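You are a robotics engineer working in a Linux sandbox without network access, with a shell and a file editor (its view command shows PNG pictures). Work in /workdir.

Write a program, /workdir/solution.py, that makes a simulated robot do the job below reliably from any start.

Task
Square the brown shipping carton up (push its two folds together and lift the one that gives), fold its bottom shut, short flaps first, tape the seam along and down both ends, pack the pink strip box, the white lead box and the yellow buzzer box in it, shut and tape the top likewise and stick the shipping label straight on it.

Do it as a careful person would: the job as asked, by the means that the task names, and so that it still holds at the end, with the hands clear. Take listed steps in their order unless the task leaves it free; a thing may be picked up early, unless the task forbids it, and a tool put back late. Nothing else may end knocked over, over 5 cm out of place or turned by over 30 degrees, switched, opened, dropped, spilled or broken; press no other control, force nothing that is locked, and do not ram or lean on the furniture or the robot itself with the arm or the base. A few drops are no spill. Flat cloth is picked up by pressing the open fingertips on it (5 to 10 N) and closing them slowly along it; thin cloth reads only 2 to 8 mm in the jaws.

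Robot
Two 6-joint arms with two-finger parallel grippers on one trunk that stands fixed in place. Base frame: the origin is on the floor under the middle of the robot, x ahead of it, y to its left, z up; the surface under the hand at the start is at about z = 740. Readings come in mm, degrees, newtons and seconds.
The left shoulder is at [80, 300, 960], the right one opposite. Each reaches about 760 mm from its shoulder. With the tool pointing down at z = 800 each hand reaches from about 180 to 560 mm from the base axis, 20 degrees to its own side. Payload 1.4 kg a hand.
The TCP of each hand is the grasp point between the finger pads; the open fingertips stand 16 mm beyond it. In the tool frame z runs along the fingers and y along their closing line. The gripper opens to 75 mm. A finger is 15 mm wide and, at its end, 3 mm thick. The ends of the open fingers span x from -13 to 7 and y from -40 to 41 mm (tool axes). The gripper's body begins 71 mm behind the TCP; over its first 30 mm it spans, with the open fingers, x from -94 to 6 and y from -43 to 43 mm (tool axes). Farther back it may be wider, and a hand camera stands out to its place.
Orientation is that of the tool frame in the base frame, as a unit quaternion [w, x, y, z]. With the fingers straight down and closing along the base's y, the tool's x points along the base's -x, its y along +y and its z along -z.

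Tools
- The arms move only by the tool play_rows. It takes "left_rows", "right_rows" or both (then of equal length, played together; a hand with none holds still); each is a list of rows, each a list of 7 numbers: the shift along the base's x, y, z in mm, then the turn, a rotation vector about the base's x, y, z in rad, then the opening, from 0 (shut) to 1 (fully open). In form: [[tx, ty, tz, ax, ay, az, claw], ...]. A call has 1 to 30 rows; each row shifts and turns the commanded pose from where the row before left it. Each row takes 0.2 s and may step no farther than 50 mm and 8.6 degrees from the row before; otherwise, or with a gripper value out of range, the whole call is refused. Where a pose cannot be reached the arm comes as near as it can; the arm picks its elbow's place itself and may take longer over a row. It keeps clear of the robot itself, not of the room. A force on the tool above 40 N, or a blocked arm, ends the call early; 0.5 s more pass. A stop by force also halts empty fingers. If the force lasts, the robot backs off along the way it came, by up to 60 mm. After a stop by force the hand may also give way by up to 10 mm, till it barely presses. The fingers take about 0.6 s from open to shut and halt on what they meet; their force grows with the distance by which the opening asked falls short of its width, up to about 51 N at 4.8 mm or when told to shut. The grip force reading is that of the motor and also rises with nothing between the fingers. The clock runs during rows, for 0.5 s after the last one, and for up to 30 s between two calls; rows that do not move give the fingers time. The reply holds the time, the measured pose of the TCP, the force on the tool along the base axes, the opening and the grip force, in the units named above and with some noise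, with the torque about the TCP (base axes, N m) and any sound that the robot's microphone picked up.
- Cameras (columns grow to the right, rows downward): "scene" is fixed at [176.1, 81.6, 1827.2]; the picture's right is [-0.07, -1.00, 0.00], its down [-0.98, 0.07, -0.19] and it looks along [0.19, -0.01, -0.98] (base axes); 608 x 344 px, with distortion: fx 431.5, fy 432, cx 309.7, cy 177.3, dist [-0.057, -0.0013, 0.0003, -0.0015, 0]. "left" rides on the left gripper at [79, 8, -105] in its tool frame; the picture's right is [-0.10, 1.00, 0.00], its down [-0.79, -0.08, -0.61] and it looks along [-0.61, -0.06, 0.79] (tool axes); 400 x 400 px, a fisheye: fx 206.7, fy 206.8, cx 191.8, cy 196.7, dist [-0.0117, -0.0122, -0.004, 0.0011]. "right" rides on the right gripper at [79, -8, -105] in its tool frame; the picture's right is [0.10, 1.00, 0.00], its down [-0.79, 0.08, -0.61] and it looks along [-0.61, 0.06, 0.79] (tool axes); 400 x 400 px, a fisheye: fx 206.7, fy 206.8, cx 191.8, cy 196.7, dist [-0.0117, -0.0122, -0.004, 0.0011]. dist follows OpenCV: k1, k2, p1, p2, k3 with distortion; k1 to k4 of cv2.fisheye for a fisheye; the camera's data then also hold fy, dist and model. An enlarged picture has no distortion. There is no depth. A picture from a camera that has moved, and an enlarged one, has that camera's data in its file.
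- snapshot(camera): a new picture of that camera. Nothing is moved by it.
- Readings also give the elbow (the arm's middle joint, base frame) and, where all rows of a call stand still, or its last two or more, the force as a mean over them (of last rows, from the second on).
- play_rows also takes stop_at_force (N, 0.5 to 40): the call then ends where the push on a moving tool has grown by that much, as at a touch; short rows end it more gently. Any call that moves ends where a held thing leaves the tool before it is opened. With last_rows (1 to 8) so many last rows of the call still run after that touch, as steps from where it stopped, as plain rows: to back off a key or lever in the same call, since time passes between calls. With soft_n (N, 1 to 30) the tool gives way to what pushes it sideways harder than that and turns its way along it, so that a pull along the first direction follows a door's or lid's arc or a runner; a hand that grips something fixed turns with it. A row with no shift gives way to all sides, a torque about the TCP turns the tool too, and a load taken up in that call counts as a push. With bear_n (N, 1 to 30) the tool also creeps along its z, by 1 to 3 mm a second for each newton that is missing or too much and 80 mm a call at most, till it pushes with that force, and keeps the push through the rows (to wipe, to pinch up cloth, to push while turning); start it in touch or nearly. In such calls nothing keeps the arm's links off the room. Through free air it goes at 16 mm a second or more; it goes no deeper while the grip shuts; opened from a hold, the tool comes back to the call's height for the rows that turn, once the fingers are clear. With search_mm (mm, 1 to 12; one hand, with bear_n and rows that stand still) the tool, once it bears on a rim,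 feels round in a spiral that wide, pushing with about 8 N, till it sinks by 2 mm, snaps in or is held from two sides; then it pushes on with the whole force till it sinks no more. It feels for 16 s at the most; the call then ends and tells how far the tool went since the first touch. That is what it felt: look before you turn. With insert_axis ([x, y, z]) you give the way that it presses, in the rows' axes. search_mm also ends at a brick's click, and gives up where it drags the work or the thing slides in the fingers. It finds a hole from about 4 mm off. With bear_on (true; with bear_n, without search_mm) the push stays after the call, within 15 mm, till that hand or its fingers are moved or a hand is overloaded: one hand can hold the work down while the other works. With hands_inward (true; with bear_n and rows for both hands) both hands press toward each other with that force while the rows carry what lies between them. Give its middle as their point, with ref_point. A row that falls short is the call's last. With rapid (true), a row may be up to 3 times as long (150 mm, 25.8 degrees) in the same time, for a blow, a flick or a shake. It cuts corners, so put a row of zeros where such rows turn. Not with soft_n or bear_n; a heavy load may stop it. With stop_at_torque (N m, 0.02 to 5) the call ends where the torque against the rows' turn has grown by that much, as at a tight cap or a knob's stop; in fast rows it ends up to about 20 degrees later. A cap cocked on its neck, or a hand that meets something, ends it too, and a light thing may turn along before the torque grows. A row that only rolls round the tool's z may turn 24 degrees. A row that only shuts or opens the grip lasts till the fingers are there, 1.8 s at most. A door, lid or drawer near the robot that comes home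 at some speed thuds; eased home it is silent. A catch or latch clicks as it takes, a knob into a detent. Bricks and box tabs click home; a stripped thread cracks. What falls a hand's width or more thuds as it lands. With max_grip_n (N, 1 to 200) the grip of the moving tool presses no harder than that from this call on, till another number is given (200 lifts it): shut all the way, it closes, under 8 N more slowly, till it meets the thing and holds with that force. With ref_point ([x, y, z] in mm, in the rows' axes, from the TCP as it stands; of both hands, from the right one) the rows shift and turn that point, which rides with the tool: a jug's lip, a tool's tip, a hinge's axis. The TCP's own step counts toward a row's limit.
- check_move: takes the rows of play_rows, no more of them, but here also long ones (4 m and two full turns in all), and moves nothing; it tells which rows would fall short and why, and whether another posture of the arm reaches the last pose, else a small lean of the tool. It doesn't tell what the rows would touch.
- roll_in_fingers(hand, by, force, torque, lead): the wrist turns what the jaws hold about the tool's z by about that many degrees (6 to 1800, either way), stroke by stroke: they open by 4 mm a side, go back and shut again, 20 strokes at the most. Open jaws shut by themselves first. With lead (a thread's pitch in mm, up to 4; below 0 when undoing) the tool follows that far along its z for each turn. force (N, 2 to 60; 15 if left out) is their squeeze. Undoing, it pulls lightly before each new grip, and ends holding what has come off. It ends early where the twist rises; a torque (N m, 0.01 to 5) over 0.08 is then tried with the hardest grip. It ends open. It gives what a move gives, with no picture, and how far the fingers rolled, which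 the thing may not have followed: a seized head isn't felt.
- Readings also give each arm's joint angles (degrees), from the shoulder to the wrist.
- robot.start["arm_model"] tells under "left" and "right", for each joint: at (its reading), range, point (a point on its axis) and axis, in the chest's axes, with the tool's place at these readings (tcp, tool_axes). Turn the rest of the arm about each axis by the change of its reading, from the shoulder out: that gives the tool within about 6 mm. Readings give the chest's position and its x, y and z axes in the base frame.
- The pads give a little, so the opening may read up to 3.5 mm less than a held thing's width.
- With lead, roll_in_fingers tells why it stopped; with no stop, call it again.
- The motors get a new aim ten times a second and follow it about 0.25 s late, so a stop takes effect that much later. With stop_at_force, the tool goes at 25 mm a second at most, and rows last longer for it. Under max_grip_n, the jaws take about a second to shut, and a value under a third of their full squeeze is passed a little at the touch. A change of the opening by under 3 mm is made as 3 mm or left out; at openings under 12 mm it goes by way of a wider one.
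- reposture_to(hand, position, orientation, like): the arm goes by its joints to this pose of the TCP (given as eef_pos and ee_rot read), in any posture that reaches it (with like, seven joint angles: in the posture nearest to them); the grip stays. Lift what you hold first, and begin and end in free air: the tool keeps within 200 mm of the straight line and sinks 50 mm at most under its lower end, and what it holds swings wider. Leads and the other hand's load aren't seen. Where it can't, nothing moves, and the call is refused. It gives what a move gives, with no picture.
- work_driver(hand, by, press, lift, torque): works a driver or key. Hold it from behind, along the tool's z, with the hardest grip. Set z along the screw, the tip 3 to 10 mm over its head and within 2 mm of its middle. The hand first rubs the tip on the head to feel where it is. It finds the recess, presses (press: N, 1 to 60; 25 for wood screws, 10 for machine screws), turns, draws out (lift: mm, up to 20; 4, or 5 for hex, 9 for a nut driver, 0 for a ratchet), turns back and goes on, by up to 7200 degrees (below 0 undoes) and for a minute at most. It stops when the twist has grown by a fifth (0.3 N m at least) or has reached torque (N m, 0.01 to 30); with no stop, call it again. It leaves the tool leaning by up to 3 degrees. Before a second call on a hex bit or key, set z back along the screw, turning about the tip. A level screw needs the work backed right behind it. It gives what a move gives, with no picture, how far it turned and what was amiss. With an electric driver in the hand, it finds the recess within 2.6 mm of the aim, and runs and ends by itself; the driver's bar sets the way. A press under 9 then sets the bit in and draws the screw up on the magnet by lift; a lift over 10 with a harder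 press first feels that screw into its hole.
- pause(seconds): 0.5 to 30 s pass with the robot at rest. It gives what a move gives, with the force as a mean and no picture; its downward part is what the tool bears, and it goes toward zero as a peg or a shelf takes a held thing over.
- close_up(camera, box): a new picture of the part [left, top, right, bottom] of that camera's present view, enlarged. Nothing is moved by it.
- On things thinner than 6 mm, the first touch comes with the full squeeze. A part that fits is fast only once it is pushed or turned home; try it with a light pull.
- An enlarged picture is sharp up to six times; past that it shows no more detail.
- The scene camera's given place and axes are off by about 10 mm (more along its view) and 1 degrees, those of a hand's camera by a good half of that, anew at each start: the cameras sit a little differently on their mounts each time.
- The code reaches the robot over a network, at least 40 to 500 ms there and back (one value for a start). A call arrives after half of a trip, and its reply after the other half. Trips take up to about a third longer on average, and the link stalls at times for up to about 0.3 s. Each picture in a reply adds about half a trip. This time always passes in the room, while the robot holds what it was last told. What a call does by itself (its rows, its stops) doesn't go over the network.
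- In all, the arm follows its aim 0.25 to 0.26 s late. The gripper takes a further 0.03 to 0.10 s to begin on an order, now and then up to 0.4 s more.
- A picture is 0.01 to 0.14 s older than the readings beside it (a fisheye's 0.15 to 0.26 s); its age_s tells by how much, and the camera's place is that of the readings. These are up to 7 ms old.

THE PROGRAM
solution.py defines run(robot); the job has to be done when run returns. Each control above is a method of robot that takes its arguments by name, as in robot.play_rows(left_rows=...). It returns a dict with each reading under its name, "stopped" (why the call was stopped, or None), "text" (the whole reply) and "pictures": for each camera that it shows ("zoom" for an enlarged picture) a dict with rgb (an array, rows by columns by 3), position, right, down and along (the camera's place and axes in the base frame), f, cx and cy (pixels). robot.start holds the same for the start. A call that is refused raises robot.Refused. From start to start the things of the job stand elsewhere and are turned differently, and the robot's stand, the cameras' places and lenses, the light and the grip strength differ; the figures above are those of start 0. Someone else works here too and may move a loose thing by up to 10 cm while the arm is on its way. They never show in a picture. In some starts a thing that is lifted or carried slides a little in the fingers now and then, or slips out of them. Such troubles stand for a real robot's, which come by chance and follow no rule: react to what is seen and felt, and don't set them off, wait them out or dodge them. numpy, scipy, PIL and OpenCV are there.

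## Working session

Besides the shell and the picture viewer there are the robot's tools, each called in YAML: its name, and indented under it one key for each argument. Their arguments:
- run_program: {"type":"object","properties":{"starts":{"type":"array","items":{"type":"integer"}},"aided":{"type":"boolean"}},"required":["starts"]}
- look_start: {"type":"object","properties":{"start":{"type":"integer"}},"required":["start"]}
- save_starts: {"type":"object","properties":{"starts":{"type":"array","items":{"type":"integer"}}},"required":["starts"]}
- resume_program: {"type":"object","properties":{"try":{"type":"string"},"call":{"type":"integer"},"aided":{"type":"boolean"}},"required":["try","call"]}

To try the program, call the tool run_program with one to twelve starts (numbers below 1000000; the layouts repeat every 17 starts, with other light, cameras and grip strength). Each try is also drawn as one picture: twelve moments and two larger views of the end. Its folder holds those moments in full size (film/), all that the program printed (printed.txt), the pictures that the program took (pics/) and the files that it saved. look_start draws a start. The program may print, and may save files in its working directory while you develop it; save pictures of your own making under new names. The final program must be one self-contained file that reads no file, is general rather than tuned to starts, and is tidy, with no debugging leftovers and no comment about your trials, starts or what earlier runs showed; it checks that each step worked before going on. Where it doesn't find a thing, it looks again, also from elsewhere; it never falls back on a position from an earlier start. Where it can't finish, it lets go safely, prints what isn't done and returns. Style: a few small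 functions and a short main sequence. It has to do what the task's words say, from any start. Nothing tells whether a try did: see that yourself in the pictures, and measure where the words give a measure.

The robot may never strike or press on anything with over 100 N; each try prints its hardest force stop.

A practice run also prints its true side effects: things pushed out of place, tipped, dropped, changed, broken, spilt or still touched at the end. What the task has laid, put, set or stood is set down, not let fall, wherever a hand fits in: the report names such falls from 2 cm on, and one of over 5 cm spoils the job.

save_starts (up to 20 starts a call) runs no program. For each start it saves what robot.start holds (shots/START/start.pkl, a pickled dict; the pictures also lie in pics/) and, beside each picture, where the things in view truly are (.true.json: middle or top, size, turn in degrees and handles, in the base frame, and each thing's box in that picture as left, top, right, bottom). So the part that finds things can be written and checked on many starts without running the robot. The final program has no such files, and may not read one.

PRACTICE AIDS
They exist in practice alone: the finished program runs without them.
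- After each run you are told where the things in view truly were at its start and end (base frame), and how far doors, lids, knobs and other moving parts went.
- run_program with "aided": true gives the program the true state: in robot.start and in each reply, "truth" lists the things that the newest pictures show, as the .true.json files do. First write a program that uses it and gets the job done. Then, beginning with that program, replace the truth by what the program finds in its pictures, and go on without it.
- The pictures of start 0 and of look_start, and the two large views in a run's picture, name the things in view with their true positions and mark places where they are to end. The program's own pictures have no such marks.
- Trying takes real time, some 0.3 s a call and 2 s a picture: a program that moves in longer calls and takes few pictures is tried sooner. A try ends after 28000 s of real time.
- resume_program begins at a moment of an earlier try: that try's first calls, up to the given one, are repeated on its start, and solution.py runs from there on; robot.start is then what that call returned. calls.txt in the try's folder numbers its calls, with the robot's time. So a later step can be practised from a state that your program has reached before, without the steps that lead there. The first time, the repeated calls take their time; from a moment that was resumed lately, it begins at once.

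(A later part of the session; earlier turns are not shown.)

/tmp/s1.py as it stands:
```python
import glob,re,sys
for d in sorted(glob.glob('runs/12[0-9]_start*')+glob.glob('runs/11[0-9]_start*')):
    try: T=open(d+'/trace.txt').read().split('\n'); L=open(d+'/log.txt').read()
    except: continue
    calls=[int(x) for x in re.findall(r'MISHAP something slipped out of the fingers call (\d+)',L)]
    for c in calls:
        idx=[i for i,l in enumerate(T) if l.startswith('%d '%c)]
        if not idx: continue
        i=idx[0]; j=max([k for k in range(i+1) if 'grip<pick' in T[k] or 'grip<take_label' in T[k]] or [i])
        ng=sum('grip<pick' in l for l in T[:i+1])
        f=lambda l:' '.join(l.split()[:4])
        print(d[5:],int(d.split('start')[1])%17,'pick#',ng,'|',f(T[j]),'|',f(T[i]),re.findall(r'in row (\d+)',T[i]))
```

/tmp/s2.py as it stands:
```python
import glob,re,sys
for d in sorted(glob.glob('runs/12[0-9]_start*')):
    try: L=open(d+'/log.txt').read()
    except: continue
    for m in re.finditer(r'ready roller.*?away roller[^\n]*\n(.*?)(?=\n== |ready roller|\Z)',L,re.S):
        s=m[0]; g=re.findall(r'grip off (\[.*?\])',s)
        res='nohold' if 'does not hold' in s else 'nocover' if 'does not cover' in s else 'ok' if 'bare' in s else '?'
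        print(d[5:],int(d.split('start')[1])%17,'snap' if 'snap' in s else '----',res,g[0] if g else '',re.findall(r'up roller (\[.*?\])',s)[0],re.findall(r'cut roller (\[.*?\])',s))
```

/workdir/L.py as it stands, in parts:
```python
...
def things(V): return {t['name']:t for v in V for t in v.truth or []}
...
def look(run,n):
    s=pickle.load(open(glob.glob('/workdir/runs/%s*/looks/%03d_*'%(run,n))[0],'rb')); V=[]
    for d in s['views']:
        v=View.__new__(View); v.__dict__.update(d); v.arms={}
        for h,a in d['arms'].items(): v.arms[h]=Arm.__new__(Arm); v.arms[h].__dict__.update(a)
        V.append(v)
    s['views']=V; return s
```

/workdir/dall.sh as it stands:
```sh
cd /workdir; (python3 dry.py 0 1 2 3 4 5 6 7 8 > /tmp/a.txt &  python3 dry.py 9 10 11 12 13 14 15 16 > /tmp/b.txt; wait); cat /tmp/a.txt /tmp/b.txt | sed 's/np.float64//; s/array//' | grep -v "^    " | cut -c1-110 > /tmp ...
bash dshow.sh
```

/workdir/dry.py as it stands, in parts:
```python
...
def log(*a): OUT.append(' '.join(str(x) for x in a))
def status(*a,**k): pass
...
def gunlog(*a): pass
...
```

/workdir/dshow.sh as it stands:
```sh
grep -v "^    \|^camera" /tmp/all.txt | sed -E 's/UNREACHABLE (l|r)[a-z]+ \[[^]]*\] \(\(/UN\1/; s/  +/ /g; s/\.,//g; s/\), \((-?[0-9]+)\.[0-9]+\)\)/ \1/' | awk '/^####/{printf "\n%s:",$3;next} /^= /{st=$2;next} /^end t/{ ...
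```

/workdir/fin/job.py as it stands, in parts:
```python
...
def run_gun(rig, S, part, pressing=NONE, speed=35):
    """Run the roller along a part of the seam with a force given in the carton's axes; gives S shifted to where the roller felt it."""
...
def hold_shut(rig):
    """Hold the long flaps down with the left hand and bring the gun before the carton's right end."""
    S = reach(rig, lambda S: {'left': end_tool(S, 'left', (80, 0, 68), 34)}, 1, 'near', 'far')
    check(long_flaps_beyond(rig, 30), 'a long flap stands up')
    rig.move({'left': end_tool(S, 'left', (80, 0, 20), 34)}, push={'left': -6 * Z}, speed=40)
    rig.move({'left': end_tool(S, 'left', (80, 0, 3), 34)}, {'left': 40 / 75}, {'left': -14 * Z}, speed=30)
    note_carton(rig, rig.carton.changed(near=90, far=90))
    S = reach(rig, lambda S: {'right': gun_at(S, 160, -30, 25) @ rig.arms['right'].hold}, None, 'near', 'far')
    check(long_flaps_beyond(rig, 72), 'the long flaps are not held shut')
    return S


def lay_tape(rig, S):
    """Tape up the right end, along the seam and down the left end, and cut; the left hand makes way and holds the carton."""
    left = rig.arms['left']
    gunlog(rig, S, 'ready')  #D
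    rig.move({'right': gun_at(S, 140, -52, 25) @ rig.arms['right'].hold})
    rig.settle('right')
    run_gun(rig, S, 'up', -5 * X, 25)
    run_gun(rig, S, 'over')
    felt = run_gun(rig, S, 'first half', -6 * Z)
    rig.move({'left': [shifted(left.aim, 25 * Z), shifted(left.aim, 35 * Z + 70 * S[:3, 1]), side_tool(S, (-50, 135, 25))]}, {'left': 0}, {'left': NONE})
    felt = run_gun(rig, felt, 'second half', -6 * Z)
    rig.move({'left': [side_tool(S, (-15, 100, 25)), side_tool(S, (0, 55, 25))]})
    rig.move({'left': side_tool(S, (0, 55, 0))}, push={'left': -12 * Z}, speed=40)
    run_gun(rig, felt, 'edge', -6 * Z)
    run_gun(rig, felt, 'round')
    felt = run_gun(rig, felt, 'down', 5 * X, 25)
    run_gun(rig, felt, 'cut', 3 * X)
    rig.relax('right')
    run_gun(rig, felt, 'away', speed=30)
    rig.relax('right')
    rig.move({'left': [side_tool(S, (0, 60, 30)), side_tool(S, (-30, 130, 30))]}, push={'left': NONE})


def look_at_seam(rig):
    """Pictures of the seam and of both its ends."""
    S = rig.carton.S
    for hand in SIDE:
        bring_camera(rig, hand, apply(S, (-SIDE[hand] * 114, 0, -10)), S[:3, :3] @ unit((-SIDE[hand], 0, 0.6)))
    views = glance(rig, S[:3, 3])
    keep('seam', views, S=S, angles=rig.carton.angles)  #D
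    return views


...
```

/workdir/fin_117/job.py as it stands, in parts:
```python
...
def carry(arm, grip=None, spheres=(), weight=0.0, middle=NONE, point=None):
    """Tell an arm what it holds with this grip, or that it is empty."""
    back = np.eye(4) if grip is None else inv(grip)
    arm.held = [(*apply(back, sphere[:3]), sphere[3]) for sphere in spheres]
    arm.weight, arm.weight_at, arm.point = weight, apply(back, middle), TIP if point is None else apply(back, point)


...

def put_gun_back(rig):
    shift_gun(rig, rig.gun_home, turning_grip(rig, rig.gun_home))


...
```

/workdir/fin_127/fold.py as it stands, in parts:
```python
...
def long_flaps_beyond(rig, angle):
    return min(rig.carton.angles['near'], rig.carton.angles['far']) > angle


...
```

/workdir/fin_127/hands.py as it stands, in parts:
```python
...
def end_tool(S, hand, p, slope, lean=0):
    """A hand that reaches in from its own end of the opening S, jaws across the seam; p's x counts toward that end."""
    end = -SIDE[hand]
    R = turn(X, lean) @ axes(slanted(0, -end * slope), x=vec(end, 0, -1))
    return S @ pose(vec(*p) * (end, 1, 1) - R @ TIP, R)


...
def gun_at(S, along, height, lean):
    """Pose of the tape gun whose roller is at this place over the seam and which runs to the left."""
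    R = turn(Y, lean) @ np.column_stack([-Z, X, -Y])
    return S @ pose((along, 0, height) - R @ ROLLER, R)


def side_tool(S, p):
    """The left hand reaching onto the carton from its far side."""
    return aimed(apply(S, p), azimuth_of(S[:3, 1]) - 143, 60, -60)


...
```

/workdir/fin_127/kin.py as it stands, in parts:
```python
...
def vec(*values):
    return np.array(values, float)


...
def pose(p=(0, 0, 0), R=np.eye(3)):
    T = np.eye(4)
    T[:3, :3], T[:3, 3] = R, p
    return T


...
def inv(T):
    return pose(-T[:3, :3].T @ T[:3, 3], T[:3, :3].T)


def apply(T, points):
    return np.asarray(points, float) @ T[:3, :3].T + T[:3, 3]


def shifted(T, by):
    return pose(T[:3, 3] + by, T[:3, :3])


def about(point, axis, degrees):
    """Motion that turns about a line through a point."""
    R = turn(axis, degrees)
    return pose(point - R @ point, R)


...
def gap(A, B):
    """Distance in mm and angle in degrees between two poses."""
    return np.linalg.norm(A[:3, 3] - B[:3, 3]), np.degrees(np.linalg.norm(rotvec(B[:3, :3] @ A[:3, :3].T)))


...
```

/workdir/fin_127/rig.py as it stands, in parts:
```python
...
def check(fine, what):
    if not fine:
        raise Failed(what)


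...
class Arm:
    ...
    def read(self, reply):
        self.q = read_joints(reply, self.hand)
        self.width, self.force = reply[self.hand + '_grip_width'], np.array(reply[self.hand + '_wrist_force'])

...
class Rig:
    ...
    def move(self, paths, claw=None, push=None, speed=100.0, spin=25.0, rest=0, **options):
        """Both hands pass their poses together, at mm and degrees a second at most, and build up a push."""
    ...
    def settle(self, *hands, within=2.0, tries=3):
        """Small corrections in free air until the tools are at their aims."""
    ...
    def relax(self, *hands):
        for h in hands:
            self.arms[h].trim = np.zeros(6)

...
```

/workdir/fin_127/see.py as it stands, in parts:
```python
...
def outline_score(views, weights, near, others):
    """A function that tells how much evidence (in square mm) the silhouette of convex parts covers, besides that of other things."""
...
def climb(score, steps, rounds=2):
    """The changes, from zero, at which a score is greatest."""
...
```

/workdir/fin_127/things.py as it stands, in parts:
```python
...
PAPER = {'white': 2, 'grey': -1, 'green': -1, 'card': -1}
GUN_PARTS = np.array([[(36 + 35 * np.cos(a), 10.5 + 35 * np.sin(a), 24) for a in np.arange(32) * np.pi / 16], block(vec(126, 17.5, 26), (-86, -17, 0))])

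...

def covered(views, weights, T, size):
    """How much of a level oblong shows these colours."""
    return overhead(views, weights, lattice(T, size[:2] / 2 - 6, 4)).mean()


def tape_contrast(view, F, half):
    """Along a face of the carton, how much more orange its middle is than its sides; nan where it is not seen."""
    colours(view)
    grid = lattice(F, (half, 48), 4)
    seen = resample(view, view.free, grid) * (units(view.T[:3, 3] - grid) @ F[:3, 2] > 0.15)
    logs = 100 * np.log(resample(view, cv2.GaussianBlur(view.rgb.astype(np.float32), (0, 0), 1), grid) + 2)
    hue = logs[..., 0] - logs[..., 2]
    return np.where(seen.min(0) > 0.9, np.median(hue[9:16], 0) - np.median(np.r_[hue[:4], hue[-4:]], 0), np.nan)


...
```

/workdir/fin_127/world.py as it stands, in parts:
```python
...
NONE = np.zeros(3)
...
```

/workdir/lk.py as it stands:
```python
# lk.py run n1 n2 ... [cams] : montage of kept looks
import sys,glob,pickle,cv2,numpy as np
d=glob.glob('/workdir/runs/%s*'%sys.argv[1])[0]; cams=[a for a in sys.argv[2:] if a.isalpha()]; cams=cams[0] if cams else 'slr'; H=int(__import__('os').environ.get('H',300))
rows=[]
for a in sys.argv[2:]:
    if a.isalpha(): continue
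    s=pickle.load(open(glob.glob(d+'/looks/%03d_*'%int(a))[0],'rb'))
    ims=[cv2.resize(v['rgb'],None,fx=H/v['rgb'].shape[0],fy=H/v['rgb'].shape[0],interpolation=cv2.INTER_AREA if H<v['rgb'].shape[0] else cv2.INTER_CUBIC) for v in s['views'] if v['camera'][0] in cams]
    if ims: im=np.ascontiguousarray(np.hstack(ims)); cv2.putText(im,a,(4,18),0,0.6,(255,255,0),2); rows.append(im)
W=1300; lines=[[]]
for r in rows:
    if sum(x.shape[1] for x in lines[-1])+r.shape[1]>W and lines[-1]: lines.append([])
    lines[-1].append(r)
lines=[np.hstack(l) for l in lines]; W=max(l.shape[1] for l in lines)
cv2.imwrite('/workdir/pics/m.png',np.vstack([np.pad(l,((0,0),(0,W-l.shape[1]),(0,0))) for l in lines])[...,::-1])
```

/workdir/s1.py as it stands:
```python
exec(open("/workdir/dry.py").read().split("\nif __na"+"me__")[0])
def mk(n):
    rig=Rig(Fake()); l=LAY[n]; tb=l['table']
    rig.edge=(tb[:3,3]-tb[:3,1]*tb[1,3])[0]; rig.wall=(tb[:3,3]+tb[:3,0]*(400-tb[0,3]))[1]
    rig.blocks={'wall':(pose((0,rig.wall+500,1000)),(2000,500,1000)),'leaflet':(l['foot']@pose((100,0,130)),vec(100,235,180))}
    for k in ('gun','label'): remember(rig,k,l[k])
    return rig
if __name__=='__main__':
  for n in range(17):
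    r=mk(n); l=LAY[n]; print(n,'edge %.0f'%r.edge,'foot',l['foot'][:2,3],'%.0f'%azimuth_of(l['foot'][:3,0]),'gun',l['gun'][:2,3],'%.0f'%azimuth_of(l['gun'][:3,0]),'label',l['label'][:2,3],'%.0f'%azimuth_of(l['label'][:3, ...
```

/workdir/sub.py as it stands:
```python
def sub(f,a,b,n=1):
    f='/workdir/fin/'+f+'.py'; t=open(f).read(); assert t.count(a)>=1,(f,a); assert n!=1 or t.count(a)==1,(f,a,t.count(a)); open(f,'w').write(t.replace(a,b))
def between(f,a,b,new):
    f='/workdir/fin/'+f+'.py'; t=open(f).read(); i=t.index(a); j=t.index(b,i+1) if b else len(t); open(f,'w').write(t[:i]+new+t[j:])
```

```bash
cd /workdir && cat > /tmp/g3.py <<'E'
import os,sys,glob
os.environ['MODS']='kin cam plan rig mask cal see things carton hands track world handle fold job'; exec(open('/workdir/L.py').read())
np.set_printoptions(precision=1,suppress=True,linewidth=200)
s=look('127_start72',35); print([t for t in s['views'][0].truth if 'gun' in t['name'] or 'tape' in t['name']])
s=look('127_start72',51); print([t for t in s['views'][0].truth if 'gun' in t['name'] or 'tape' in t['name']])
print(len(glob.glob('runs/*/looks/*gun_held*')))
E
python3 /tmp/g3.py; python3 /tmp/s2.py | tail -50; python3 /tmp/g2.py
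```

```text
[{'name': 'red tape gun', 'centre': [586.0, -251.0, 998.0], 'size': [307.0, 125.0, 58.0], 'yaw': 124.0, 'tilt': 95, 'foot_top_z': [830.0, 1165.0], 'handles': [[596.0, -273.0, 1090.0]]}]
[{'name': 'red tape gun', 'centre': [586.0, -263.0, 996.0], 'size': [307.0, 125.0, 58.0], 'yaw': 134.0, 'tilt': 91, 'foot_top_z': [830.0, 1162.0], 'handles': [[602.0, -280.0, 1088.0]]}]
282
126_start53 2 ---- ok [-2.8 -4.2 -0.2] [125.8   1.3 -19.6] ['[-131.8    7.8  -50.2]']
126_start55 4 snap ok [-2.2 -3.  -0.7] [126.1  -0.9 -22. ] ['[-131.1    7.8  -48.5]']
126_start56 5 snap ok [-1.9 -5.7  3.5] [126.3   0.3 -19.7] ['[-131.4    7.8  -48.6]']
126_start56 5 snap ok [-4.2 -4.2 -4.6] [126.   -1.1 -20.8] ['[-131.3    8.8  -47.1]']
126_start57 6 snap ok [-4.5 -5.1 -1.6] [126.1  -0.2 -20. ] ['[-131.3    9.2  -44.4]']
126_start57 6 snap ok [-4.7 -4.1 -2.3] [126.2   0.4 -18.1] ['[-131.1    5.1  -50.2]']
126_start58 7 ---- nohold [-2.1 -2.8 -5.3] [125.9  -0.2 -21.2] ['[-132.1    8.4  -47.1]']
126_start58 7 snap ok [-2.5 -0.5  2.6] [125.9   1.1 -19.7] ['[-131.6    6.4  -48.9]']
126_start59 8 snap ok [-0.8  2.3  2. ] [125.9   0.4 -20. ] ['[-131.4    8.9  -46.6]']
126_start59 8 snap ok [-0.1  2.   4.3] [126.1   0.9 -19.4] ['[-131.5    8.   -50. ]']
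126_start60 9 snap ok [-5.  -3.2 -1.6] [126.   -0.1 -18.4] ['[-131.7    4.2  -49.2]']
126_start60 9 ---- ok [-6.  -2.  -4.5] [125.9   1.7 -17.9] ['[-131.5    5.1  -48.4]']
126_start63 12 snap ok [-2.7 -8.9 -0.9] [126.5  -0.9 -19.9] ['[-131.3   10.1  -48.2]']
126_start63 12 snap nohold [-2.  -6.5 -0.8] [126.2  -4.  -21.8] ['[-130.8    7.7  -46. ]']
126_start63 12 snap nohold [-3.6 -8.3 -0.4] [126.4  -3.5 -23.5] ['[-131.     8.   -46.5]']
126_start63 12 ---- nohold [-5.7 -6.5 -6.1] [126.2  -3.2 -23.6] ['[-131.5   12.1  -46.2]']
126_start63 12 snap nohold [-5.6 -6.4 -6.6] [126.1  -4.4 -24.3] ['[-131.1   10.3  -46.5]']
126_start64 13 snap ok [-0.9  0.5  2.3] [125.9  -1.4 -21.4] ['[-131.6    5.3  -49.5]']
126_start66 15 snap ok [-3.8  0.8  2. ] [125.9  -1.3 -19.6] ['[-131.6   13.7  -46.2]']
126_start66 15 snap ok [ 3.7 -0.2 -1.3] [126.2  -1.2 -19.7] ['[-131.2    4.2  -51.1]']
126_start67 16 snap ok [-2.8  0.5  1.4] [126.   -1.8 -22.1] ['[-131.6   12.9  -46.8]']
126_start67 16 ---- ok [-0.6 -0.8  2.1] [126.   -0.4 -19.1] ['[-131.5    6.5  -49.9]']
127_start69 1 snap ok [ 1.5 -3.4  1.3] [126.3  -0.7 -19.2] ['[-131.1    6.9  -48.8]']
127_start69 1 ---- nohold [-2.3 -4.  -9.3] [125.9  -0.3 -20.9] ['[-131.8    9.7  -48.5]']
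127_start69 1 snap nocover [-2.9 -2.7 -1.2] [126.3  -0.3 -20.7] ['[-131.9    8.9  -50.8]']
127_start69 1 snap nocover [ 0.5 -3.9 -2.6] [126.1  -0.3 -19.4] ['[-131.4    5.7  -50.6]']
127_start70 2 snap ok [ 1.  -1.7  6.4] [125.5  -3.2 -21. ] ['[-131.1    5.8  -49.5]']
127_start70 2 ---- ok [ 2.8 -1.   3.3] [125.7  -2.5 -17.9] ['[-131.8    8.9  -47.7]']
127_start71 3 snap ok [ 1.6 -3.4 -0.3] [126.2  -1.4 -19.2] ['[-130.9    7.9  -46.4]']
127_start71 3 snap ok [-1.1 -5.2 -0.3] [126.1  -1.  -23.4] ['[-131.2    6.3  -51.2]']
127_start72 4 ---- nohold [-1.4 -3.1 -7.4] [126.   -0.2 -21.4] ['[-131.5    7.7  -47.9]']
127_start72 4 snap ok [-3.1 -3.5  0.1] [126.2  -1.7 -21.6] ['[-130.9    9.2  -44.1]']
127_start72 4 ---- nohold [ -2.   -3.4 -10.1] [126.   -0.5 -20.2] ['[-131.1    9.1  -48.4]']
127_start72 4 ---- ? [-3.8 -3.6 -2.2] [126.1   1.4 -19.6] ['[-131.7    7.8  -51.1]']
127_start73 5 snap ok [-1.5 -3.6 -0.8] [126.1  -2.  -21.2] ['[-131.3    6.4  -47.4]']
127_start73 5 ---- ok [-1.8 -3.6 -1.2] [126.1  -0.2 -19.6] ['[-131.6    7.3  -50.8]']
127_start75 7 snap ok [1.3 1.2 3.9] [125.7  -1.2 -21.7] ['[-131.5    5.4  -49.2]']
127_start75 7 snap ok [ 1.6 -1.2  1. ] [126.2  -0.3 -20.7] ['[-131.9    4.5  -49.4]']
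127_start77 9 snap ok [-5.8 -6.9 -4.4] [126.4  -2.4 -21.6] ['[-131.8    6.4  -47.8]']
127_start77 9 ---- nohold [-2.2 -4.3 -8.8] [126.4   0.6 -19.6] ['[-131.6    0.5  -52.6]']
127_start77 9 ---- ok [-6.6 -4.3 -5.6] [126.    0.1 -17.4] ['[-132.6    3.4  -51.7]']
127_start80 12 snap ok [-3.8 -6.5 -4.2] [126.2  -1.2 -20.1] ['[-130.9   10.   -48.3]']
127_start80 12 snap ? [-5.8 -7.7 -3.8] [126.2   2.6 -19. ] ['[-29.2  65.6  16.2]']
127_start81 13 snap ok [ 0.3 -3.3  2.9] [126.2  -1.8 -22.5] ['[-131.4    7.6  -48.1]']
127_start81 13 snap ok [ 2.1 -1.8  2.1] [126.6  -1.  -19.1] ['[-131.6    9.2  -50.1]']
127_start82 14 snap ok [-1.1 -5.1 -2.9] [125.9  -0.7 -18.2] ['[-131.5    8.1  -46.6]']
127_start82 14 ---- nohold [  0.7  -3.2 -10.6] [125.9   0.9 -20.3] ['[-131.2    7.   -49.8]']
127_start82 14 snap ok [-2.7 -4.1 -3.8] [126.3   1.8 -17.9] ['[-131.2    8.5  -48.3]']
127_start84 16 snap ok [-3.9 -3.4  1.8] [126.1  -2.8 -21.8] ['[-131.7    7.3  -46.6]']
127_start84 16 ---- ok [-3.  -3.6  1.3] [126.2   0.6 -19.9] ['[-131.9    8.3  -50.6]']
```

View /workdir/pics/m.png

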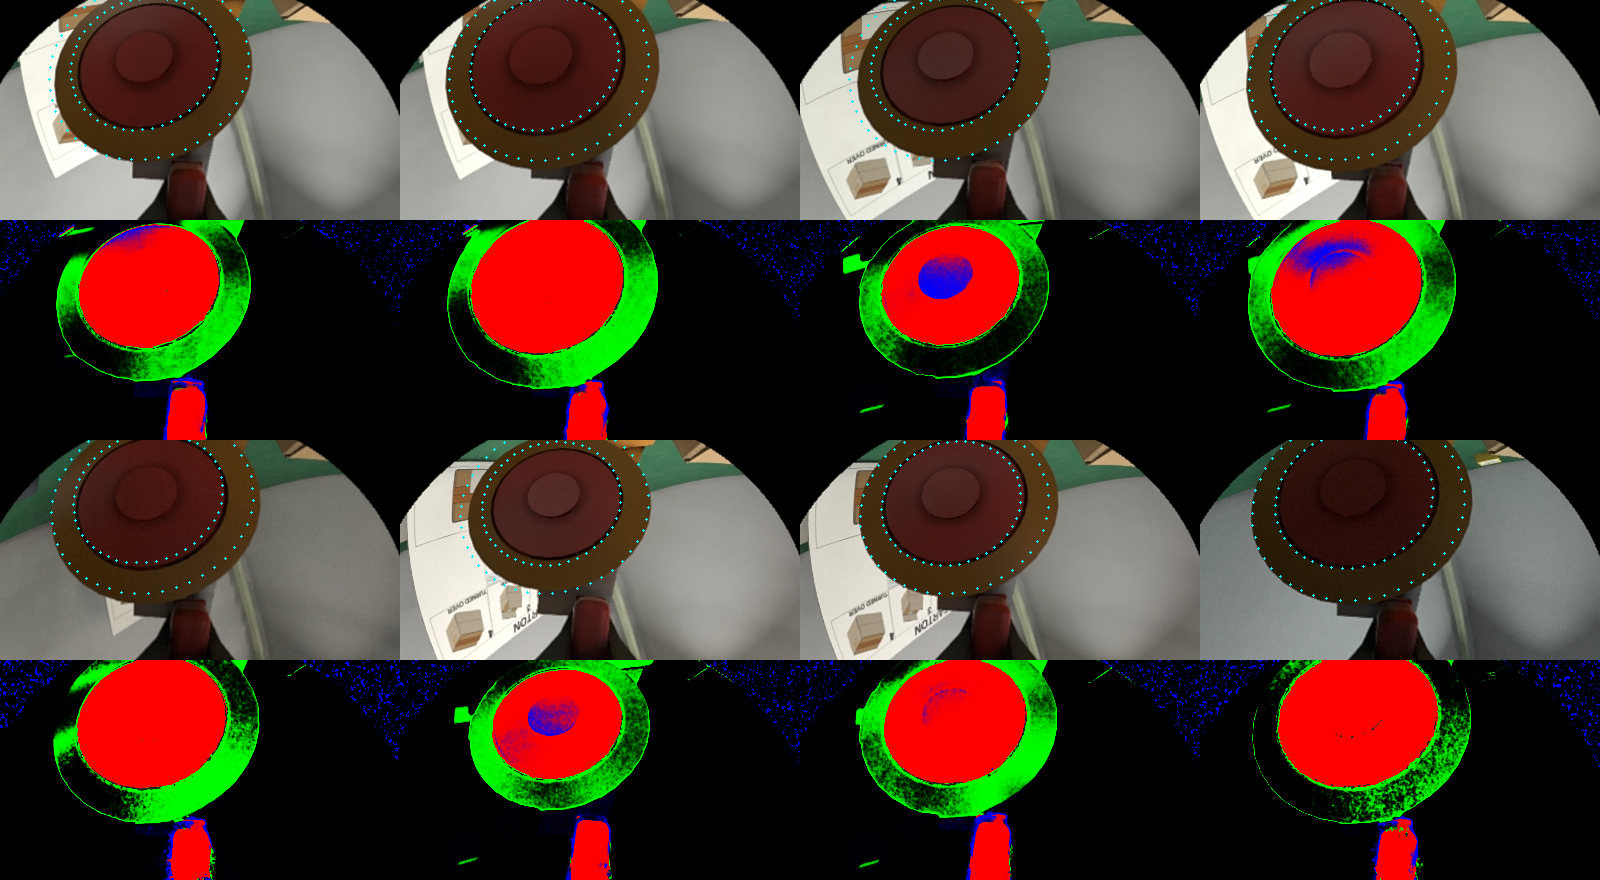

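```bash
cd /workdir && cat > /tmp/g4.py <<'E'
import os,sys,glob
os.environ['MODS']='kin cam plan rig mask cal see things carton hands track world handle fold job'; exec(open('/workdir/L.py').read())
np.set_printoptions(precision=1,suppress=True,linewidth=200)
DISC=np.array([[(36+37*np.cos(a),10.5+37*np.sin(a),24) for a in np.arange(32)*np.pi/16]])
W={'red':1,'pink':1,'tape':-1,'green':-1,'grey':-1,'card':-1,'yellow':-1}
for d in sorted(glob.glob('runs/12[5-7]_start*')):
    fs=sorted(glob.glob(d+'/looks/*gun_held*')); 
    for i,f in enumerate(fs):
        s=look(d[5:],int(os.path.basename(f)[:3])); v=s['views'][0]; arm=v.arms['right']; G=arm.at()@inv(arm.hold); arm.held=[]
        r=apply(inv(s['S']),apply(arm.at(),arm.point))
        tag='ready' if r[0]>140 else 'half' if r[0]>-50 else 'down'
        if tag!='ready' and len(sys.argv)<2: continue
        t=truths=[t for vv in s['views'] for t in vv.truth if t['name']=='red tape gun']
        if not t: continue
        t=t[0]; c=apply(inv(G)@s['G'],t['centre']); h=apply(inv(G)@s['G'],t['handles'][0])
        score=outline_score([v],W,apply(G,(36,10,24)),[])
        x=climb(lambda x:score(apply(G@pose(x),DISC)),vec(3,3,5))
        tl=np.degrees(np.arccos(G[2,2]))
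        print(d[5:],i,tag,'disc',x,'score %.0f'%score(apply(G@pose(x),DISC)),'| true c',c,'h',h,'droop %.1f'%np.degrees(np.arctan2(h[2]-c[2],c[0]-h[0])),'tilt %.0f'%(t['tilt']-tl))
E
time python3 /tmp/g4.py
```

```text
126_start51 0 ready disc [-0.3 -0.5 -3.9] score 3548 | true c [-3.2 -1.9 -2.3] h [-96.9 -20.3  -0.7] droop 1.0 tilt 1
126_start51 3 ready disc [ 2.4 -0.9  2.7] score 3681 | true c [-0.2  0.6  3.9] h [-93.2 -17.9   4.6] droop 0.4 tilt 0
126_start53 0 ready disc [ 3.3 -0.4 -8.3] score 3297 | true c [-1.5 -3.9 -1. ] h [-93.8 -22.2   6.3] droop 4.5 tilt 3
126_start53 3 ready disc [ 0.6 -1.  -3.8] score 3629 | true c [-2.8 -4.2 -0.2] h [-96.4 -22.1   2.5] droop 1.7 tilt 1
126_start55 0 ready disc [ 1.1 -0.4 -2.7] score 3362 | true c [-2.2 -3.  -0.7] h [-95.2 -22.1   2.3] droop 1.8 tilt 1
126_start56 0 ready disc [ 2.  -1.8 -0.8] score 3397 | true c [-1.  -5.2  3.5] h [-94.6 -23.1   6.2] droop 1.7 tilt 2
126_start56 3 ready disc [-1.5 -1.7 -8.3] score 3338 | true c [-4.2 -4.2 -4.6] h [-97.3 -22.5  -1.3] droop 2.1 tilt 2
126_start57 0 ready disc [-0.5  1.2 -6. ] score 3491 | true c [-4.5 -5.1 -1.6] h [-97.4 -24.3   2.1] droop 2.3 tilt 2
126_start57 3 ready disc [-0.   1.2 -5.9] score 3483 | true c [-4.7 -4.1 -2.3] h [-98.  -22.6   1.2] droop 2.2 tilt 2
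126_start58 0 ready disc [  3.5   0.5 -13.8] score 3032 | true c [-2.1 -2.8 -5.3] h [-93.8 -21.2   8.1] droop 8.4 tilt 8
126_start58 3 ready disc [ 2.  -0.9 -0.8] score 3799 | true c [-2.5 -0.5  2.6] h [-95.6 -19.1   4.3] droop 1.1 tilt 1
126_start59 0 ready disc [ 1.3  0.  -0.1] score 3185 | true c [-0.8  2.3  2. ] h [-95.1 -16.    4.8] droop 1.7 tilt 1
126_start59 3 ready disc [ 1.7 -0.2  3.4] score 3227 | true c [-0.1  2.   4.3] h [-94.  -16.3   6.3] droop 1.2 tilt 1
126_start60 0 ready disc [-0.5  0.6 -4.6] score 3030 | true c [-5.  -3.2 -1.6] h [-98.4 -21.8   0.2] droop 1.1 tilt 0
126_start60 3 ready disc [-1.   0.6 -6.7] score 3031 | true c [-6.  -2.  -4.5] h [-99.1 -20.4  -3.4] droop 0.7 tilt 1
126_start63 0 ready disc [ 2.5 -0.6 -4.8] score 3283 | true c [-2.7 -8.9 -0.9] h [-96.5 -27.8   2.1] droop 1.8 tilt 2
126_start63 3 ready disc [ 4.6 -1.  -4.3] score 3205 | true c [-2.  -6.5 -0.8] h [-94.6 -25.    2.7] droop 2.2 tilt 2
126_start63 6 ready disc [ 2.5 -1.2 -2.4] score 3361 | true c [-3.6 -8.3 -0.4] h [-96.4 -27.1   2.6] droop 1.8 tilt 1
126_start63 9 ready disc [  2.8  -1.2 -15.8] score 2791 | true c [-5.7 -6.5 -6.1] h [-98.4 -25.4   6.1] droop 7.5 tilt 6
126_start63 12 ready disc [  1.6  -0.6 -10.1] score 3124 | true c [-5.6 -6.4 -6.6] h [-98.3 -25.7  -3.6] droop 1.9 tilt 2
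126_start64 0 ready disc [ 3.  -0.8 -3.4] score 3660 | true c [-0.9  0.5  2.3] h [-94.2 -18.8   7. ] droop 2.9 tilt 3
126_start66 0 ready disc [-1.9  0.1  0.3] score 3637 | true c [-3.8  0.8  2. ] h [-96.9 -17.5   3.5] droop 0.9 tilt 1
126_start66 3 ready disc [ 6.4 -0.4 -3.3] score 3004 | true c [ 3.7 -0.2 -1.3] h [-89.8 -18.5   2.3] droop 2.2 tilt 2
126_start67 0 ready disc [ 0.5 -1.8 -0.9] score 3097 | true c [-2.8  0.5  1.4] h [-95.8 -17.    3. ] droop 1.0 tilt 1
126_start67 3 ready disc [ 2.3 -1.5  1.2] score 3009 | true c [-0.3 -1.5  1.4] h [-93.9 -18.5   3.4] droop 1.2 tilt 1
127_start69 0 ready disc [ 5.8  0.2 -0.6] score 3625 | true c [ 1.5 -3.4  1.3] h [-92.4 -22.2   3.2] droop 1.1 tilt 1
127_start69 3 ready disc [  4.9   0.3 -19.4] score 2793 | true c [-2.3 -4.  -9.3] h [-94.5 -22.5   3.8] droop 8.1 tilt 7
127_start69 6 ready disc [ 2.9 -0.9 -4.5] score 3556 | true c [-2.9 -2.7 -1.2] h [-96.5 -21.1   0.2] droop 0.9 tilt 1
127_start69 9 ready disc [ 6.1  0.5 -3.9] score 3493 | true c [ 0.5 -3.9 -2.6] h [-92.5 -22.4  -1.9] droop 0.4 tilt 1
127_start70 0 ready disc [2.2 0.9 1.6] score 3959 | true c [ 1.  -1.7  6.4] h [-92.  -20.6   9.1] droop 1.7 tilt 2
127_start70 3 ready disc [ 5.   0.  -2.1] score 3688 | true c [ 2.8 -1.   3.3] h [-90.6 -19.9   6.6] droop 2.0 tilt 2
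127_start71 0 ready disc [ 2.3  0.4 -3.5] score 3468 | true c [ 1.6 -3.4 -0.3] h [-91.7 -21.7   1.9] droop 1.4 tilt 2
127_start71 3 ready disc [ 0.4 -0.1 -3.4] score 3547 | true c [-1.1 -5.2 -0.3] h [-94.2 -24.2   1.5] droop 1.1 tilt 2
127_start72 0 ready disc [  1.9   0.3 -14.1] score 2989 | true c [-1.4 -3.1 -7.4] h [-94.3 -21.4   1.5] droop 5.5 tilt 5
127_start72 3 ready disc [ 0.8 -0.3 -3. ] score 3615 | true c [-3.1 -3.5  0.1] h [-96.  -22.5   2.1] droop 1.2 tilt 1
127_start72 6 ready disc [  3.6   0.4 -18.3] score 2790 | true c [ -2.   -3.4 -10.1] h [-94.5 -22.2   1.9] droop 7.4 tilt 7
127_start72 9 ready disc [-1.  -0.1 -4.4] score 3602 | true c [-3.8 -3.6 -2.2] h [-97.5 -22.9  -0.7] droop 0.9 tilt 1
127_start73 0 ready disc [ 2.3 -1.1 -6.4] score 3453 | true c [-1.5 -3.6 -0.8] h [-94.8 -23.    2.9] droop 2.3 tilt 3
127_start73 3 ready disc [ 1.4 -1.2 -5.4] score 3542 | true c [-1.8 -3.6 -1.2] h [-95.2 -23.6   2.7] droop 2.4 tilt 2
127_start75 0 ready disc [2.3 0.4 1. ] score 3638 | true c [0.4 0.7 3.9] h [-92.9 -17.5   6.2] droop 1.4 tilt 1
127_start75 3 ready disc [3.1 0.3 0.6] score 3556 | true c [ 1.6 -1.2  1. ] h [-91.7 -20.2   2.5] droop 0.9 tilt 1
127_start77 0 ready disc [-0.7 -2.4 -4.6] score 3401 | true c [-5.8 -6.9 -4.4] h [-99.2 -24.2  -3.2] droop 0.8 tilt 1
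127_start77 3 ready disc [  4.   -2.3 -14.3] score 2753 | true c [-2.2 -4.3 -8.8] h [-95.4 -21.6   3.9] droop 7.7 tilt 7
127_start77 6 ready disc [-3.3 -2.6 -4.4] score 3505 | true c [-6.6 -4.3 -5.6] h [-100.2  -21.8   -4.5] droop 0.7 tilt 0
127_start80 0 ready disc [ 1.3 -0.9 -9.6] score 3191 | true c [-3.8 -6.5 -4.2] h [-97.2 -26.4  -0.6] droop 2.2 tilt 2
127_start80 3 ready disc [-0.9 -0.2 -7.3] score 3411 | true c [-5.8 -7.7 -3.8] h [-99.  -26.6  -1.1] droop 1.7 tilt 2
127_start81 0 ready disc [ 2.2 -3.6  1.6] score 3841 | true c [ 0.3 -3.3  2.9] h [-93.1 -21.3   5.3] droop 1.5 tilt 1
127_start81 3 ready disc [ 3.2 -3.1  2. ] score 3822 | true c [ 2.4 -2.5  1.4] h [-91.  -20.6   3.8] droop 1.4 tilt 1
127_start82 0 ready disc [ 1.8  0.2 -5.1] score 3540 | true c [-1.1 -5.1 -2.9] h [-94.4 -24.9  -0.4] droop 1.5 tilt 1
127_start82 3 ready disc [  5.7   0.5 -17.3] score 2882 | true c [ 1.  -3.9 -9.9] h [-91.3 -23.8  -1.4] droop 5.3 tilt 5
127_start82 6 ready disc [ 1.  -0.5 -6.5] score 3498 | true c [-2.7 -4.1 -3.8] h [-96.4 -23.7  -1. ] droop 1.7 tilt 1
127_start84 0 ready disc [-0.2 -2.1 -1.3] score 3876 | true c [-3.9 -3.4  1.8] h [-96.9 -20.7   3.6] droop 1.1 tilt 2
127_start84 3 ready disc [ 0.9 -1.9 -1.6] score 3836 | true c [-3.  -3.6  1.3] h [-96.8 -20.8   4. ] droop 1.6 tilt 2
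real	0m3.201s
user	0m3.152s
sys	0m0.157s
```

```bash
cd /workdir && python3 - <<'E'
from sub import *
sub('things',"36 + 35 * np.cos(a), 10.5 + 35 * np.sin(a), 24","37 + 36.5 * np.cos(a), 10.5 + 36.5 * np.sin(a), 24")
sub('things','''def covered(views''','''def held_gun(view, G):
    """The pose of the gun in the hand, by its red disc; a disc that has sunk far shows that the gun has sagged about the fingers."""
    middle, score = GUN_PARTS[0].mean(0), outline_score([view], {**RED, 'pink': 1}, G[:3, 3], [])
    x = climb(lambda x: score(apply(G @ pose(x), GUN_PARTS[:1])), vec(3, 3, 5))
    return G @ pose(x * (1, 0, 1)) @ about(middle, Y, 1 + 0.55 * max(0, -x[2] - 4.5))


def covered(views''')
sub('things',"F[:3, 2] > 0.15)","F[:3, 2] > 0.3)")
sub('handle','''def put_gun_back(rig):''','''def see_gun_in_hand(rig):
    """Measure how the gun sits in the fingers."""
    arm, view = rig.arms['right'], rig.look('right')
    view.arms['right'].carry(None)
    grip = inv(held_gun(view, arm.at() @ inv(GRIP_TO_TAPE))) @ arm.at()
    log('    gun sits', apply(GRIP_TO_TAPE @ inv(grip), ROLLER) - ROLLER, gap(grip, GRIP_TO_TAPE))  #D
    check((gap(grip, GRIP_TO_TAPE) < vec(20, 11)).all(), 'the tape gun has slid in the fingers')
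    arm.carry('gun', grip, *HANDLING['gun'].load)


def put_gun_back(rig):''')
sub('job','''    check(long_flaps_beyond(rig, 72), 'the long flaps are not held shut')
''','''    check(long_flaps_beyond(rig, 72), 'the long flaps are not held shut')
    see_gun_in_hand(rig)
''')
between('job','def lay_tape(rig, S):','def look_at_seam','''def draw_off(rig, onward):
    """Draw the left hand off the flaps along its fingers, then take it on through these poses."""
    left = rig.arms['left']
    clear = shifted(left.aim, 12 * Z - 22 * left.aim[:3, 2])
    check(any(rig.move({'left': clear}, push={'left': NONE}) for _ in range(3)), 'the left hand does not come off the carton')
    check(any(rig.move({'left': onward}, {'left': 0}) for _ in range(3)), 'the left hand cannot make way')


def lay_tape(rig, S):
    """Tape up the right end, along the seam and down the left end, and cut; the left hand makes way and holds the carton."""
    gunlog(rig, S, 'ready')  #D
    rig.move({'right': [gun_at(S, along, height, 25) @ rig.arms['right'].hold for along, height in ((160, -35), (140, -52))]})
    rig.settle('right')
    run_gun(rig, S, 'up', -5 * X, 25)
    run_gun(rig, S, 'over')
    felt = run_gun(rig, S, 'first half', -6 * Z)
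    draw_off(rig, [end_tool(S, 'left', (86, 70, 38), 34), side_tool(S, (-50, 135, 25))])
    felt = run_gun(rig, felt, 'second half', -6 * Z)
    rig.move({'left': [side_tool(S, (-15, 100, 25)), side_tool(S, (0, 55, 25))]})
    rig.move({'left': side_tool(S, (0, 55, 2))}, push={'left': -8 * Z}, speed=40)
    status(rig, 'holds', ['left'])  #D
    run_gun(rig, felt, 'edge', -6 * Z)
    run_gun(rig, felt, 'round')
    felt = run_gun(rig, felt, 'down', 5 * X, 25)
    run_gun(rig, felt, 'cut', 3 * X)
    rig.relax('right')
    run_gun(rig, felt, 'away', speed=30)
    rig.relax('right')
    status(rig, 'holds', ['left'])  #D
    draw_off(rig, [side_tool(S, (-30, 130, 30))])


''')
E
sed -n '/def lay_tape/,/def tape_seam/p' fin/job.py | head -50; cat sub.py; cat dry.py; cat fin/kin.py | sed -n 1,70p
```

```text
def lay_tape(rig, S):
    """Tape up the right end, along the seam and down the left end, and cut; the left hand makes way and holds the carton."""
    gunlog(rig, S, 'ready')  #D
    rig.move({'right': [gun_at(S, along, height, 25) @ rig.arms['right'].hold for along, height in ((160, -35), (140, -52))]})
    rig.settle('right')
    run_gun(rig, S, 'up', -5 * X, 25)
    run_gun(rig, S, 'over')
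    felt = run_gun(rig, S, 'first half', -6 * Z)
    draw_off(rig, [end_tool(S, 'left', (86, 70, 38), 34), side_tool(S, (-50, 135, 25))])
    felt = run_gun(rig, felt, 'second half', -6 * Z)
    rig.move({'left': [side_tool(S, (-15, 100, 25)), side_tool(S, (0, 55, 25))]})
    rig.move({'left': side_tool(S, (0, 55, 2))}, push={'left': -8 * Z}, speed=40)
    status(rig, 'holds', ['left'])  #D
    run_gun(rig, felt, 'edge', -6 * Z)
    run_gun(rig, felt, 'round')
    felt = run_gun(rig, felt, 'down', 5 * X, 25)
    run_gun(rig, felt, 'cut', 3 * X)
    rig.relax('right')
    run_gun(rig, felt, 'away', speed=30)
    rig.relax('right')
    status(rig, 'holds', ['left'])  #D
    draw_off(rig, [side_tool(S, (-30, 130, 30))])


def look_at_seam(rig):
    """Pictures of the seam and of both its ends."""
    S = rig.carton.S
    for hand in SIDE:
        bring_camera(rig, hand, apply(S, (-SIDE[hand] * 114, 0, -10)), S[:3, :3] @ unit((-SIDE[hand], 0, 0.6)))
    views = glance(rig, S[:3, 3])
    keep('seam', views, S=S, angles=rig.carton.angles)  #D
    return views


def tape_seam(rig):
def sub(f,a,b,n=1):
    f='/workdir/fin/'+f+'.py'; t=open(f).read(); assert t.count(a)>=1,(f,a); assert n!=1 or t.count(a)==1,(f,a,t.count(a)); open(f,'w').write(t.replace(a,b))
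def between(f,a,b,new):
    f='/workdir/fin/'+f+'.py'; t=open(f).read(); i=t.index(a); j=t.index(b,i+1) if b else len(t); open(f,'w').write(t[:i]+new+t[j:])
import os,sys
os.environ['MODS']='kin cam plan rig mask cal see things carton hands track world handle fold job'
os.environ['OMP_NUM_THREADS']='1'
exec(open('/workdir/L.py').read())
import traceback
np.set_printoptions(precision=0,suppress=True,linewidth=200)
LAY=pickle.load(open('layouts.pkl','rb'))
OUT=[]
def log(*a): OUT.append(' '.join(str(x) for x in a))
def status(*a,**k): pass
def noted(*a): pass
def gunlog(*a): pass
def boxlog(*a): pass
def labellog(*a): pass
class Fake:
    Refused=KeyError
    def __init__(s):
        s.T={h:chain(h,vec(*PARK)*(SIDE[h],1,1,1,SIDE[h],SIDE[h]))[0] for h in SIDE}; s.w=dict.fromkeys(SIDE,75.); s.t=0; s.n=0; s.start=s.rep(); s.rig=None
    def rep(s):
        r={'stopped':None,'text':'','time':s.t}
        for h,T in s.T.items():
            q=joints_for(h,T)[0]; e=SIDE[h]; x,y,z,w=Rotation.from_matrix(T[:3,:3]).as_quat()
            r.update({h+'_eef_pos':T[:3,3],h+'_ee_rot':[w,x,y,z],h+'_grip_width':s.w[h],h+'_wrist_force':[0,0,0],h+'_joint angles':[-e*q[0],q[1],0,q[2],q[3],90+e*q[4],-e*q[5]]})
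        return r
    def play_rows(s,left_rows=None,right_rows=None,**o):
        s.n+=1
        for h,rows in (('left',left_rows),('right',right_rows)):
            for r in rows or []:
                s.T[h]=pose(s.T[h][:3,3]+r[:3],cv2.Rodrigues(np.array(r[3:6]))[0]@s.T[h][:3,:3]); s.w[h]=75*r[6]
            if rows and s.w[h]==0:
                f=sys._getframe(); st=[]
                while f: st.append(f); f=f.f_back
                names=[f.f_code.co_name for f in st]
                if h=='right' and ('tape_seam' in names or 'shift_gun' in names): s.w[h]=20
                elif h=='left' and ('pack' in names or 'clear_site' in names): s.w[h]=53
                else: s.w[h]=3
        s.t+=0.7+0.2*len(left_rows or right_rows); return s.rep()
    def pause(s,seconds): s.t+=seconds; return s.rep()
Rig.settle=lambda *a,**k:None
def arrived(*a): return True
def span(rig): rig.robot.sp=getattr(rig.robot,'sp',400)-20; return rig.robot.sp
Arm.effort=lambda s,q,p: np.zeros(6)
Arm.strain=lambda s: np.zeros(6)
def locate(rig,name): return remember(rig,name,rig.things[name])
def glance(*a): return []
def track(views,guess,loose): return guess,1
def tracked(*a): pass
def bare_lengths(*a): return [0]
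def label_on(*a): return np.eye(4)
def covered(v,w,*a): return 0 if 'white' in w else 1
Rig.look=lambda *a:None
def keep(*a,**k): pass
DEV={'n':0}
def one(n):
    OUT.clear(); rig=Rig(Fake()); l=LAY[n]; tb=l['table']
    rig.edge=(tb[:3,3]-tb[:3,1]*tb[1,3])[0]; rig.wall=(tb[:3,3]+tb[:3,0]*(400-tb[0,3]))[1]
    rig.blocks={'wall':(pose((0,rig.wall+500,1000)),(2000,500,1000)),'leaflet':(l['foot']@pose((100,0,130)),vec(100,235,180))}
    for k in FINDERS: remember(rig,k,l[k])
    log('#### layout',n,'edge %.0f wall %.0f'%(rig.edge,rig.wall),'foot',l['foot'][:2,3])
    note_carton(rig,flat_carton(rig.things.pop('flat'))); del rig.blocks['flat']
    for k,(step,_) in enumerate(STEPS):
        if k==0: continue
        t=time.process_time(); m=len(OUT)
        try: step(rig)
        except Failed as e: log('FAILED',e); k=-1
        except Exception: log(traceback.format_exc()[-700:]); k=-1
        if len(OUT)>m: OUT.insert(m,'= %s cpu %.0f t %.0f'%(step.__name__,time.process_time()-t,rig.robot.t))
        if k<0: break
    log('end t %.0f calls %d'%(rig.robot.t,rig.robot.n))
    o=[x for i,x in enumerate(OUT) if not(i and x[:12]==OUT[i-1][:12] and x[0] in 'UT')]
    print('\n'.join(o),flush=True)
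if __name__=='__main__':
    for n in sys.argv[1:]: one(int(n))
import copy
import itertools
import re
from collections import namedtuple
from contextlib import suppress
from functools import partial
import numpy as np
import cv2
from scipy.ndimage import gaussian_filter1d
from scipy.optimize import minimize
from scipy.sparse import coo_matrix
from scipy.sparse.csgraph import connected_components
from scipy.spatial.distance import cdist
from scipy.spatial.transform import Rotation

X, Y, Z = np.eye(3)
SIDE = {'left': 1, 'right': -1}
DOWN = np.diag([-1.0, 1.0, -1.0])
JOINT_LOW = np.array([-140, -88, 16, -88, -88, -118.0])
JOINT_HIGH = np.array([140, 118, 175, 88, 88, 118.0])
WRIST_IN_TOOL = np.array([-44.0, 0.0, -166.3])
UPPER_ARM, FOREARM, FOREARM_BEND, WRIST_LINK = 264.0, 252.25, np.radians(13.77), 74.0


def vec(*values):
    return np.array(values, float)


def unit(v):
    return np.asarray(v, float) / np.linalg.norm(v)


def units(rows):
    return rows / np.maximum(np.linalg.norm(rows, axis=-1, keepdims=True), 1e-9)


def turn(axis, degrees):
    """Rotation matrix about an axis."""
    return cv2.Rodrigues(unit(axis) * np.radians(degrees))[0]


def rotvec(R):
    return Rotation.from_matrix(R).as_rotvec()


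def pose(p=(0, 0, 0), R=np.eye(3)):
    T = np.eye(4)
    T[:3, :3], T[:3, 3] = R, p
    return T


def nudge(x):
    """Pose from a shift in mm and a rotation vector in degrees."""
    return pose(x[:3], cv2.Rodrigues(np.radians(x[3:6]))[0])


def inv(T):
    return pose(-T[:3, :3].T @ T[:3, 3], T[:3, :3].T)


def apply(T, points):
    return np.asarray(points, float) @ T[:3, :3].T + T[:3, 3]


def shifted(T, by):
    return pose(T[:3, 3] + by, T[:3, :3])


def about(point, axis, degrees):
    """Motion that turns about a line through a point."""
```

```bash
cd /workdir && grep -n -i -B3 -A28 'slipped' runs/127_start83/log.txt | cut -c1-190 | head -90
```

```text
25-    arrived [ 1.   0.1 -0.9]
26-   grip t167 l at [362.  253.7 773.8] err [ 3.   0.5 -1.2] 0.5deg F [-2.8  0.2  1.5] w 51.1
27-STOP stopped in row 8 (left hand): the held thing left the tool; the commanded pose is now the measured one [] ['left']
28:MISHAP something slipped out of the fingers call 120 
29-   #5 t181 s [264.5 -32.2 744.7] yaw -30.6 tip 0 w=1 n=0 f=0 l=0 r=0 fit 0.26 | off [-0.7 -1.8] 0.1  tip 0
30-    gun score 1.97
31-   #6 t183 gun [ 348. -436.] -2 err [-0.5 -0.7] -0.4 ['s', 'r']
32-    label score 2.46
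33-   #7 t183 label [ 461. -289.] 1 err [-1.6  1.3] 0.3 ['s', 'r']
34-    yellow score 2.04
35-   #8 t183 yellow None ['s', 'l']
36-camera left (-180, 15, -80, 230) 10 0.97
37-    yellow score 1.45
38-   #9 t190 yellow None ['s', 'l']
39-    yellow score 1.85
40-   #10 t255 yellow None ['l', 'l', 'l', 'l', 'l', 'l', 'l', 'r', 'r', 'r', 'r', 'r', 'r', 'r', 's']
41-    yellow score 2.23
42-   #11 t255 yellow None ['l', 'l', 'l', 'l', 'l', 'l', 'l', 'r', 'r', 'r', 'r', 'r', 'r', 'r', 's']
43-MISHAP cannot find the yellow call 185 
44-   #12 t266 s [264.5 -32.2 744.7] yaw -30.6 tip 0 w=1 n=0 f=0 l=0 r=0 fit 0.26 | off [-0.8 -1.8] -0.0  tip 0
45-    gun score 1.94
46-   #13 t268 gun [ 348. -436.] -1 err [-0.8 -0.2] -0.2 ['s', 'r']
47-    label score 2.48
48-   #14 t268 label [ 461. -289.] 1 err [-1.7  1.4] 0.1 ['s', 'r']
49-    yellow score 2.01
50-   #15 t268 yellow None ['s', 'l']
51-camera left (-180, 15, -80, 230) 10 0.97
52-    yellow score 1.47
53-   #16 t275 yellow None ['s', 'l']
54-    yellow score 1.81
55-   #17 t340 yellow None ['l', 'l', 'l', 'l', 'l', 'l', 'l', 'r', 'r', 'r', 'r', 'r', 'r', 'r', 's']
56-    yellow score 2.23
```

```bash
cd /workdir && sed -i 's/^def bare_lengths(\*a): return \[0\]/&\ndef see_gun_in_hand(*a): pass/' dry.py && (bash dall.sh > /tmp/dall.txt 2>&1 &) ; H=330 python3 lk.py 127_start83 8 9; sed -n 1,26p runs/127_start83/log.txt | cut -c1-200; python3 - <<'E'
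import os
os.environ['MODS']='kin cam plan rig mask cal see things carton hands track world handle fold job'; exec(open('/workdir/L.py').read())
s=look('127_start83',9); print([t for t in things(s['views']).values() if 'box' in t['name']])
E
```

```text
== 0 survey call 0 t0
cal 4336 5334 2110 scene 413 rms 0.60 [236  70  73  16   7  11  54  68 111  82  39  23  52 139  43  85  39  63  17  86 124  87  34  44  72 156  41 111  45  59  23]
cal [ 1.96 -0.49 -0.26  1.74 -3.64  0.68 -3.65 -3.1   1.93 -0.18  0.41  0.6   0.78 -1.02 -0.05 -0.65  0.22 -2.87  0.8   2.61  2.89  0.41 -0.02 -0.23 -5.33  2.82  9.63 -0.28  0.42  1.02]
    flat score 1.69
    ink -10.1
    gun score 1.97
    label score 2.55
    yellow score 4.12
    pink score 4.63
    white score 3.40
edge 145 wall 610 flat [307. -60.] -120 err [-0.3 -2. ] 0.9|gun [ 350. -435.] -1 err [0.9 1. ] 0.4|label [ 462. -290.] 1 err [-0.8  0.3] 0.1|yellow [415. 384.] 95 err [0.3 0.4] -0.4|pink [360. 252.] 1
== 1 erect call 88 t108
parking white (180, 20, 40, 0) 3
     to (240, 385, 60) 10
    white score 4.12
   #2 t136 white [213. 367.] 61 err [0.7 1.3] -0.2 ['l']
    arrived [-1.4 -0.6  0.4]
   grip t144 l at [226.1 391.6 773.8] err [-0.5  0.5 -1.4] 0.3deg F [-2.2 -0.9  2.2] w 54.0
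    white score 4.11
   #3 t154 white [241. 386.] 60 err [0.2 0.9] -0.2 ['l']
parking pink (0, 0, 0, 0) 10
     to (360, 475, 180) 10
    pink score 4.75
   #4 t160 pink [361. 252.] 145 err [ 1.4 -1.1] -0.2 ['s', 'l']
    arrived [ 1.   0.1 -0.9]
   grip t167 l at [362.  253.7 773.8] err [ 3.   0.5 -1.2] 0.5deg F [-2.8  0.2  1.5] w 51.1
[{'name': 'pink strip box', 'centre': [431.0, 364.0, 792.0], 'size': [115.0, 52.0, 36.0], 'yaw': 160.0, 'tilt': 0, 'foot_top_z': [774.0, 810.0]}, {'name': 'white lead box', 'centre': [249.0, 386.0, 759.0], 'size': [105.0, 55.0, 38.0], 'yaw': -121.0, 'tilt': 0, 'foot_top_z': [740.0, 778.0]}, {'name': 'yellow buzzer box', 'centre': [422.0, 382.0, 757.0], 'size': [80.0, 54.0, 34.0], 'yaw': 95.0, 'tilt': 0, 'foot_top_z': [740.0, 774.0]}]
```

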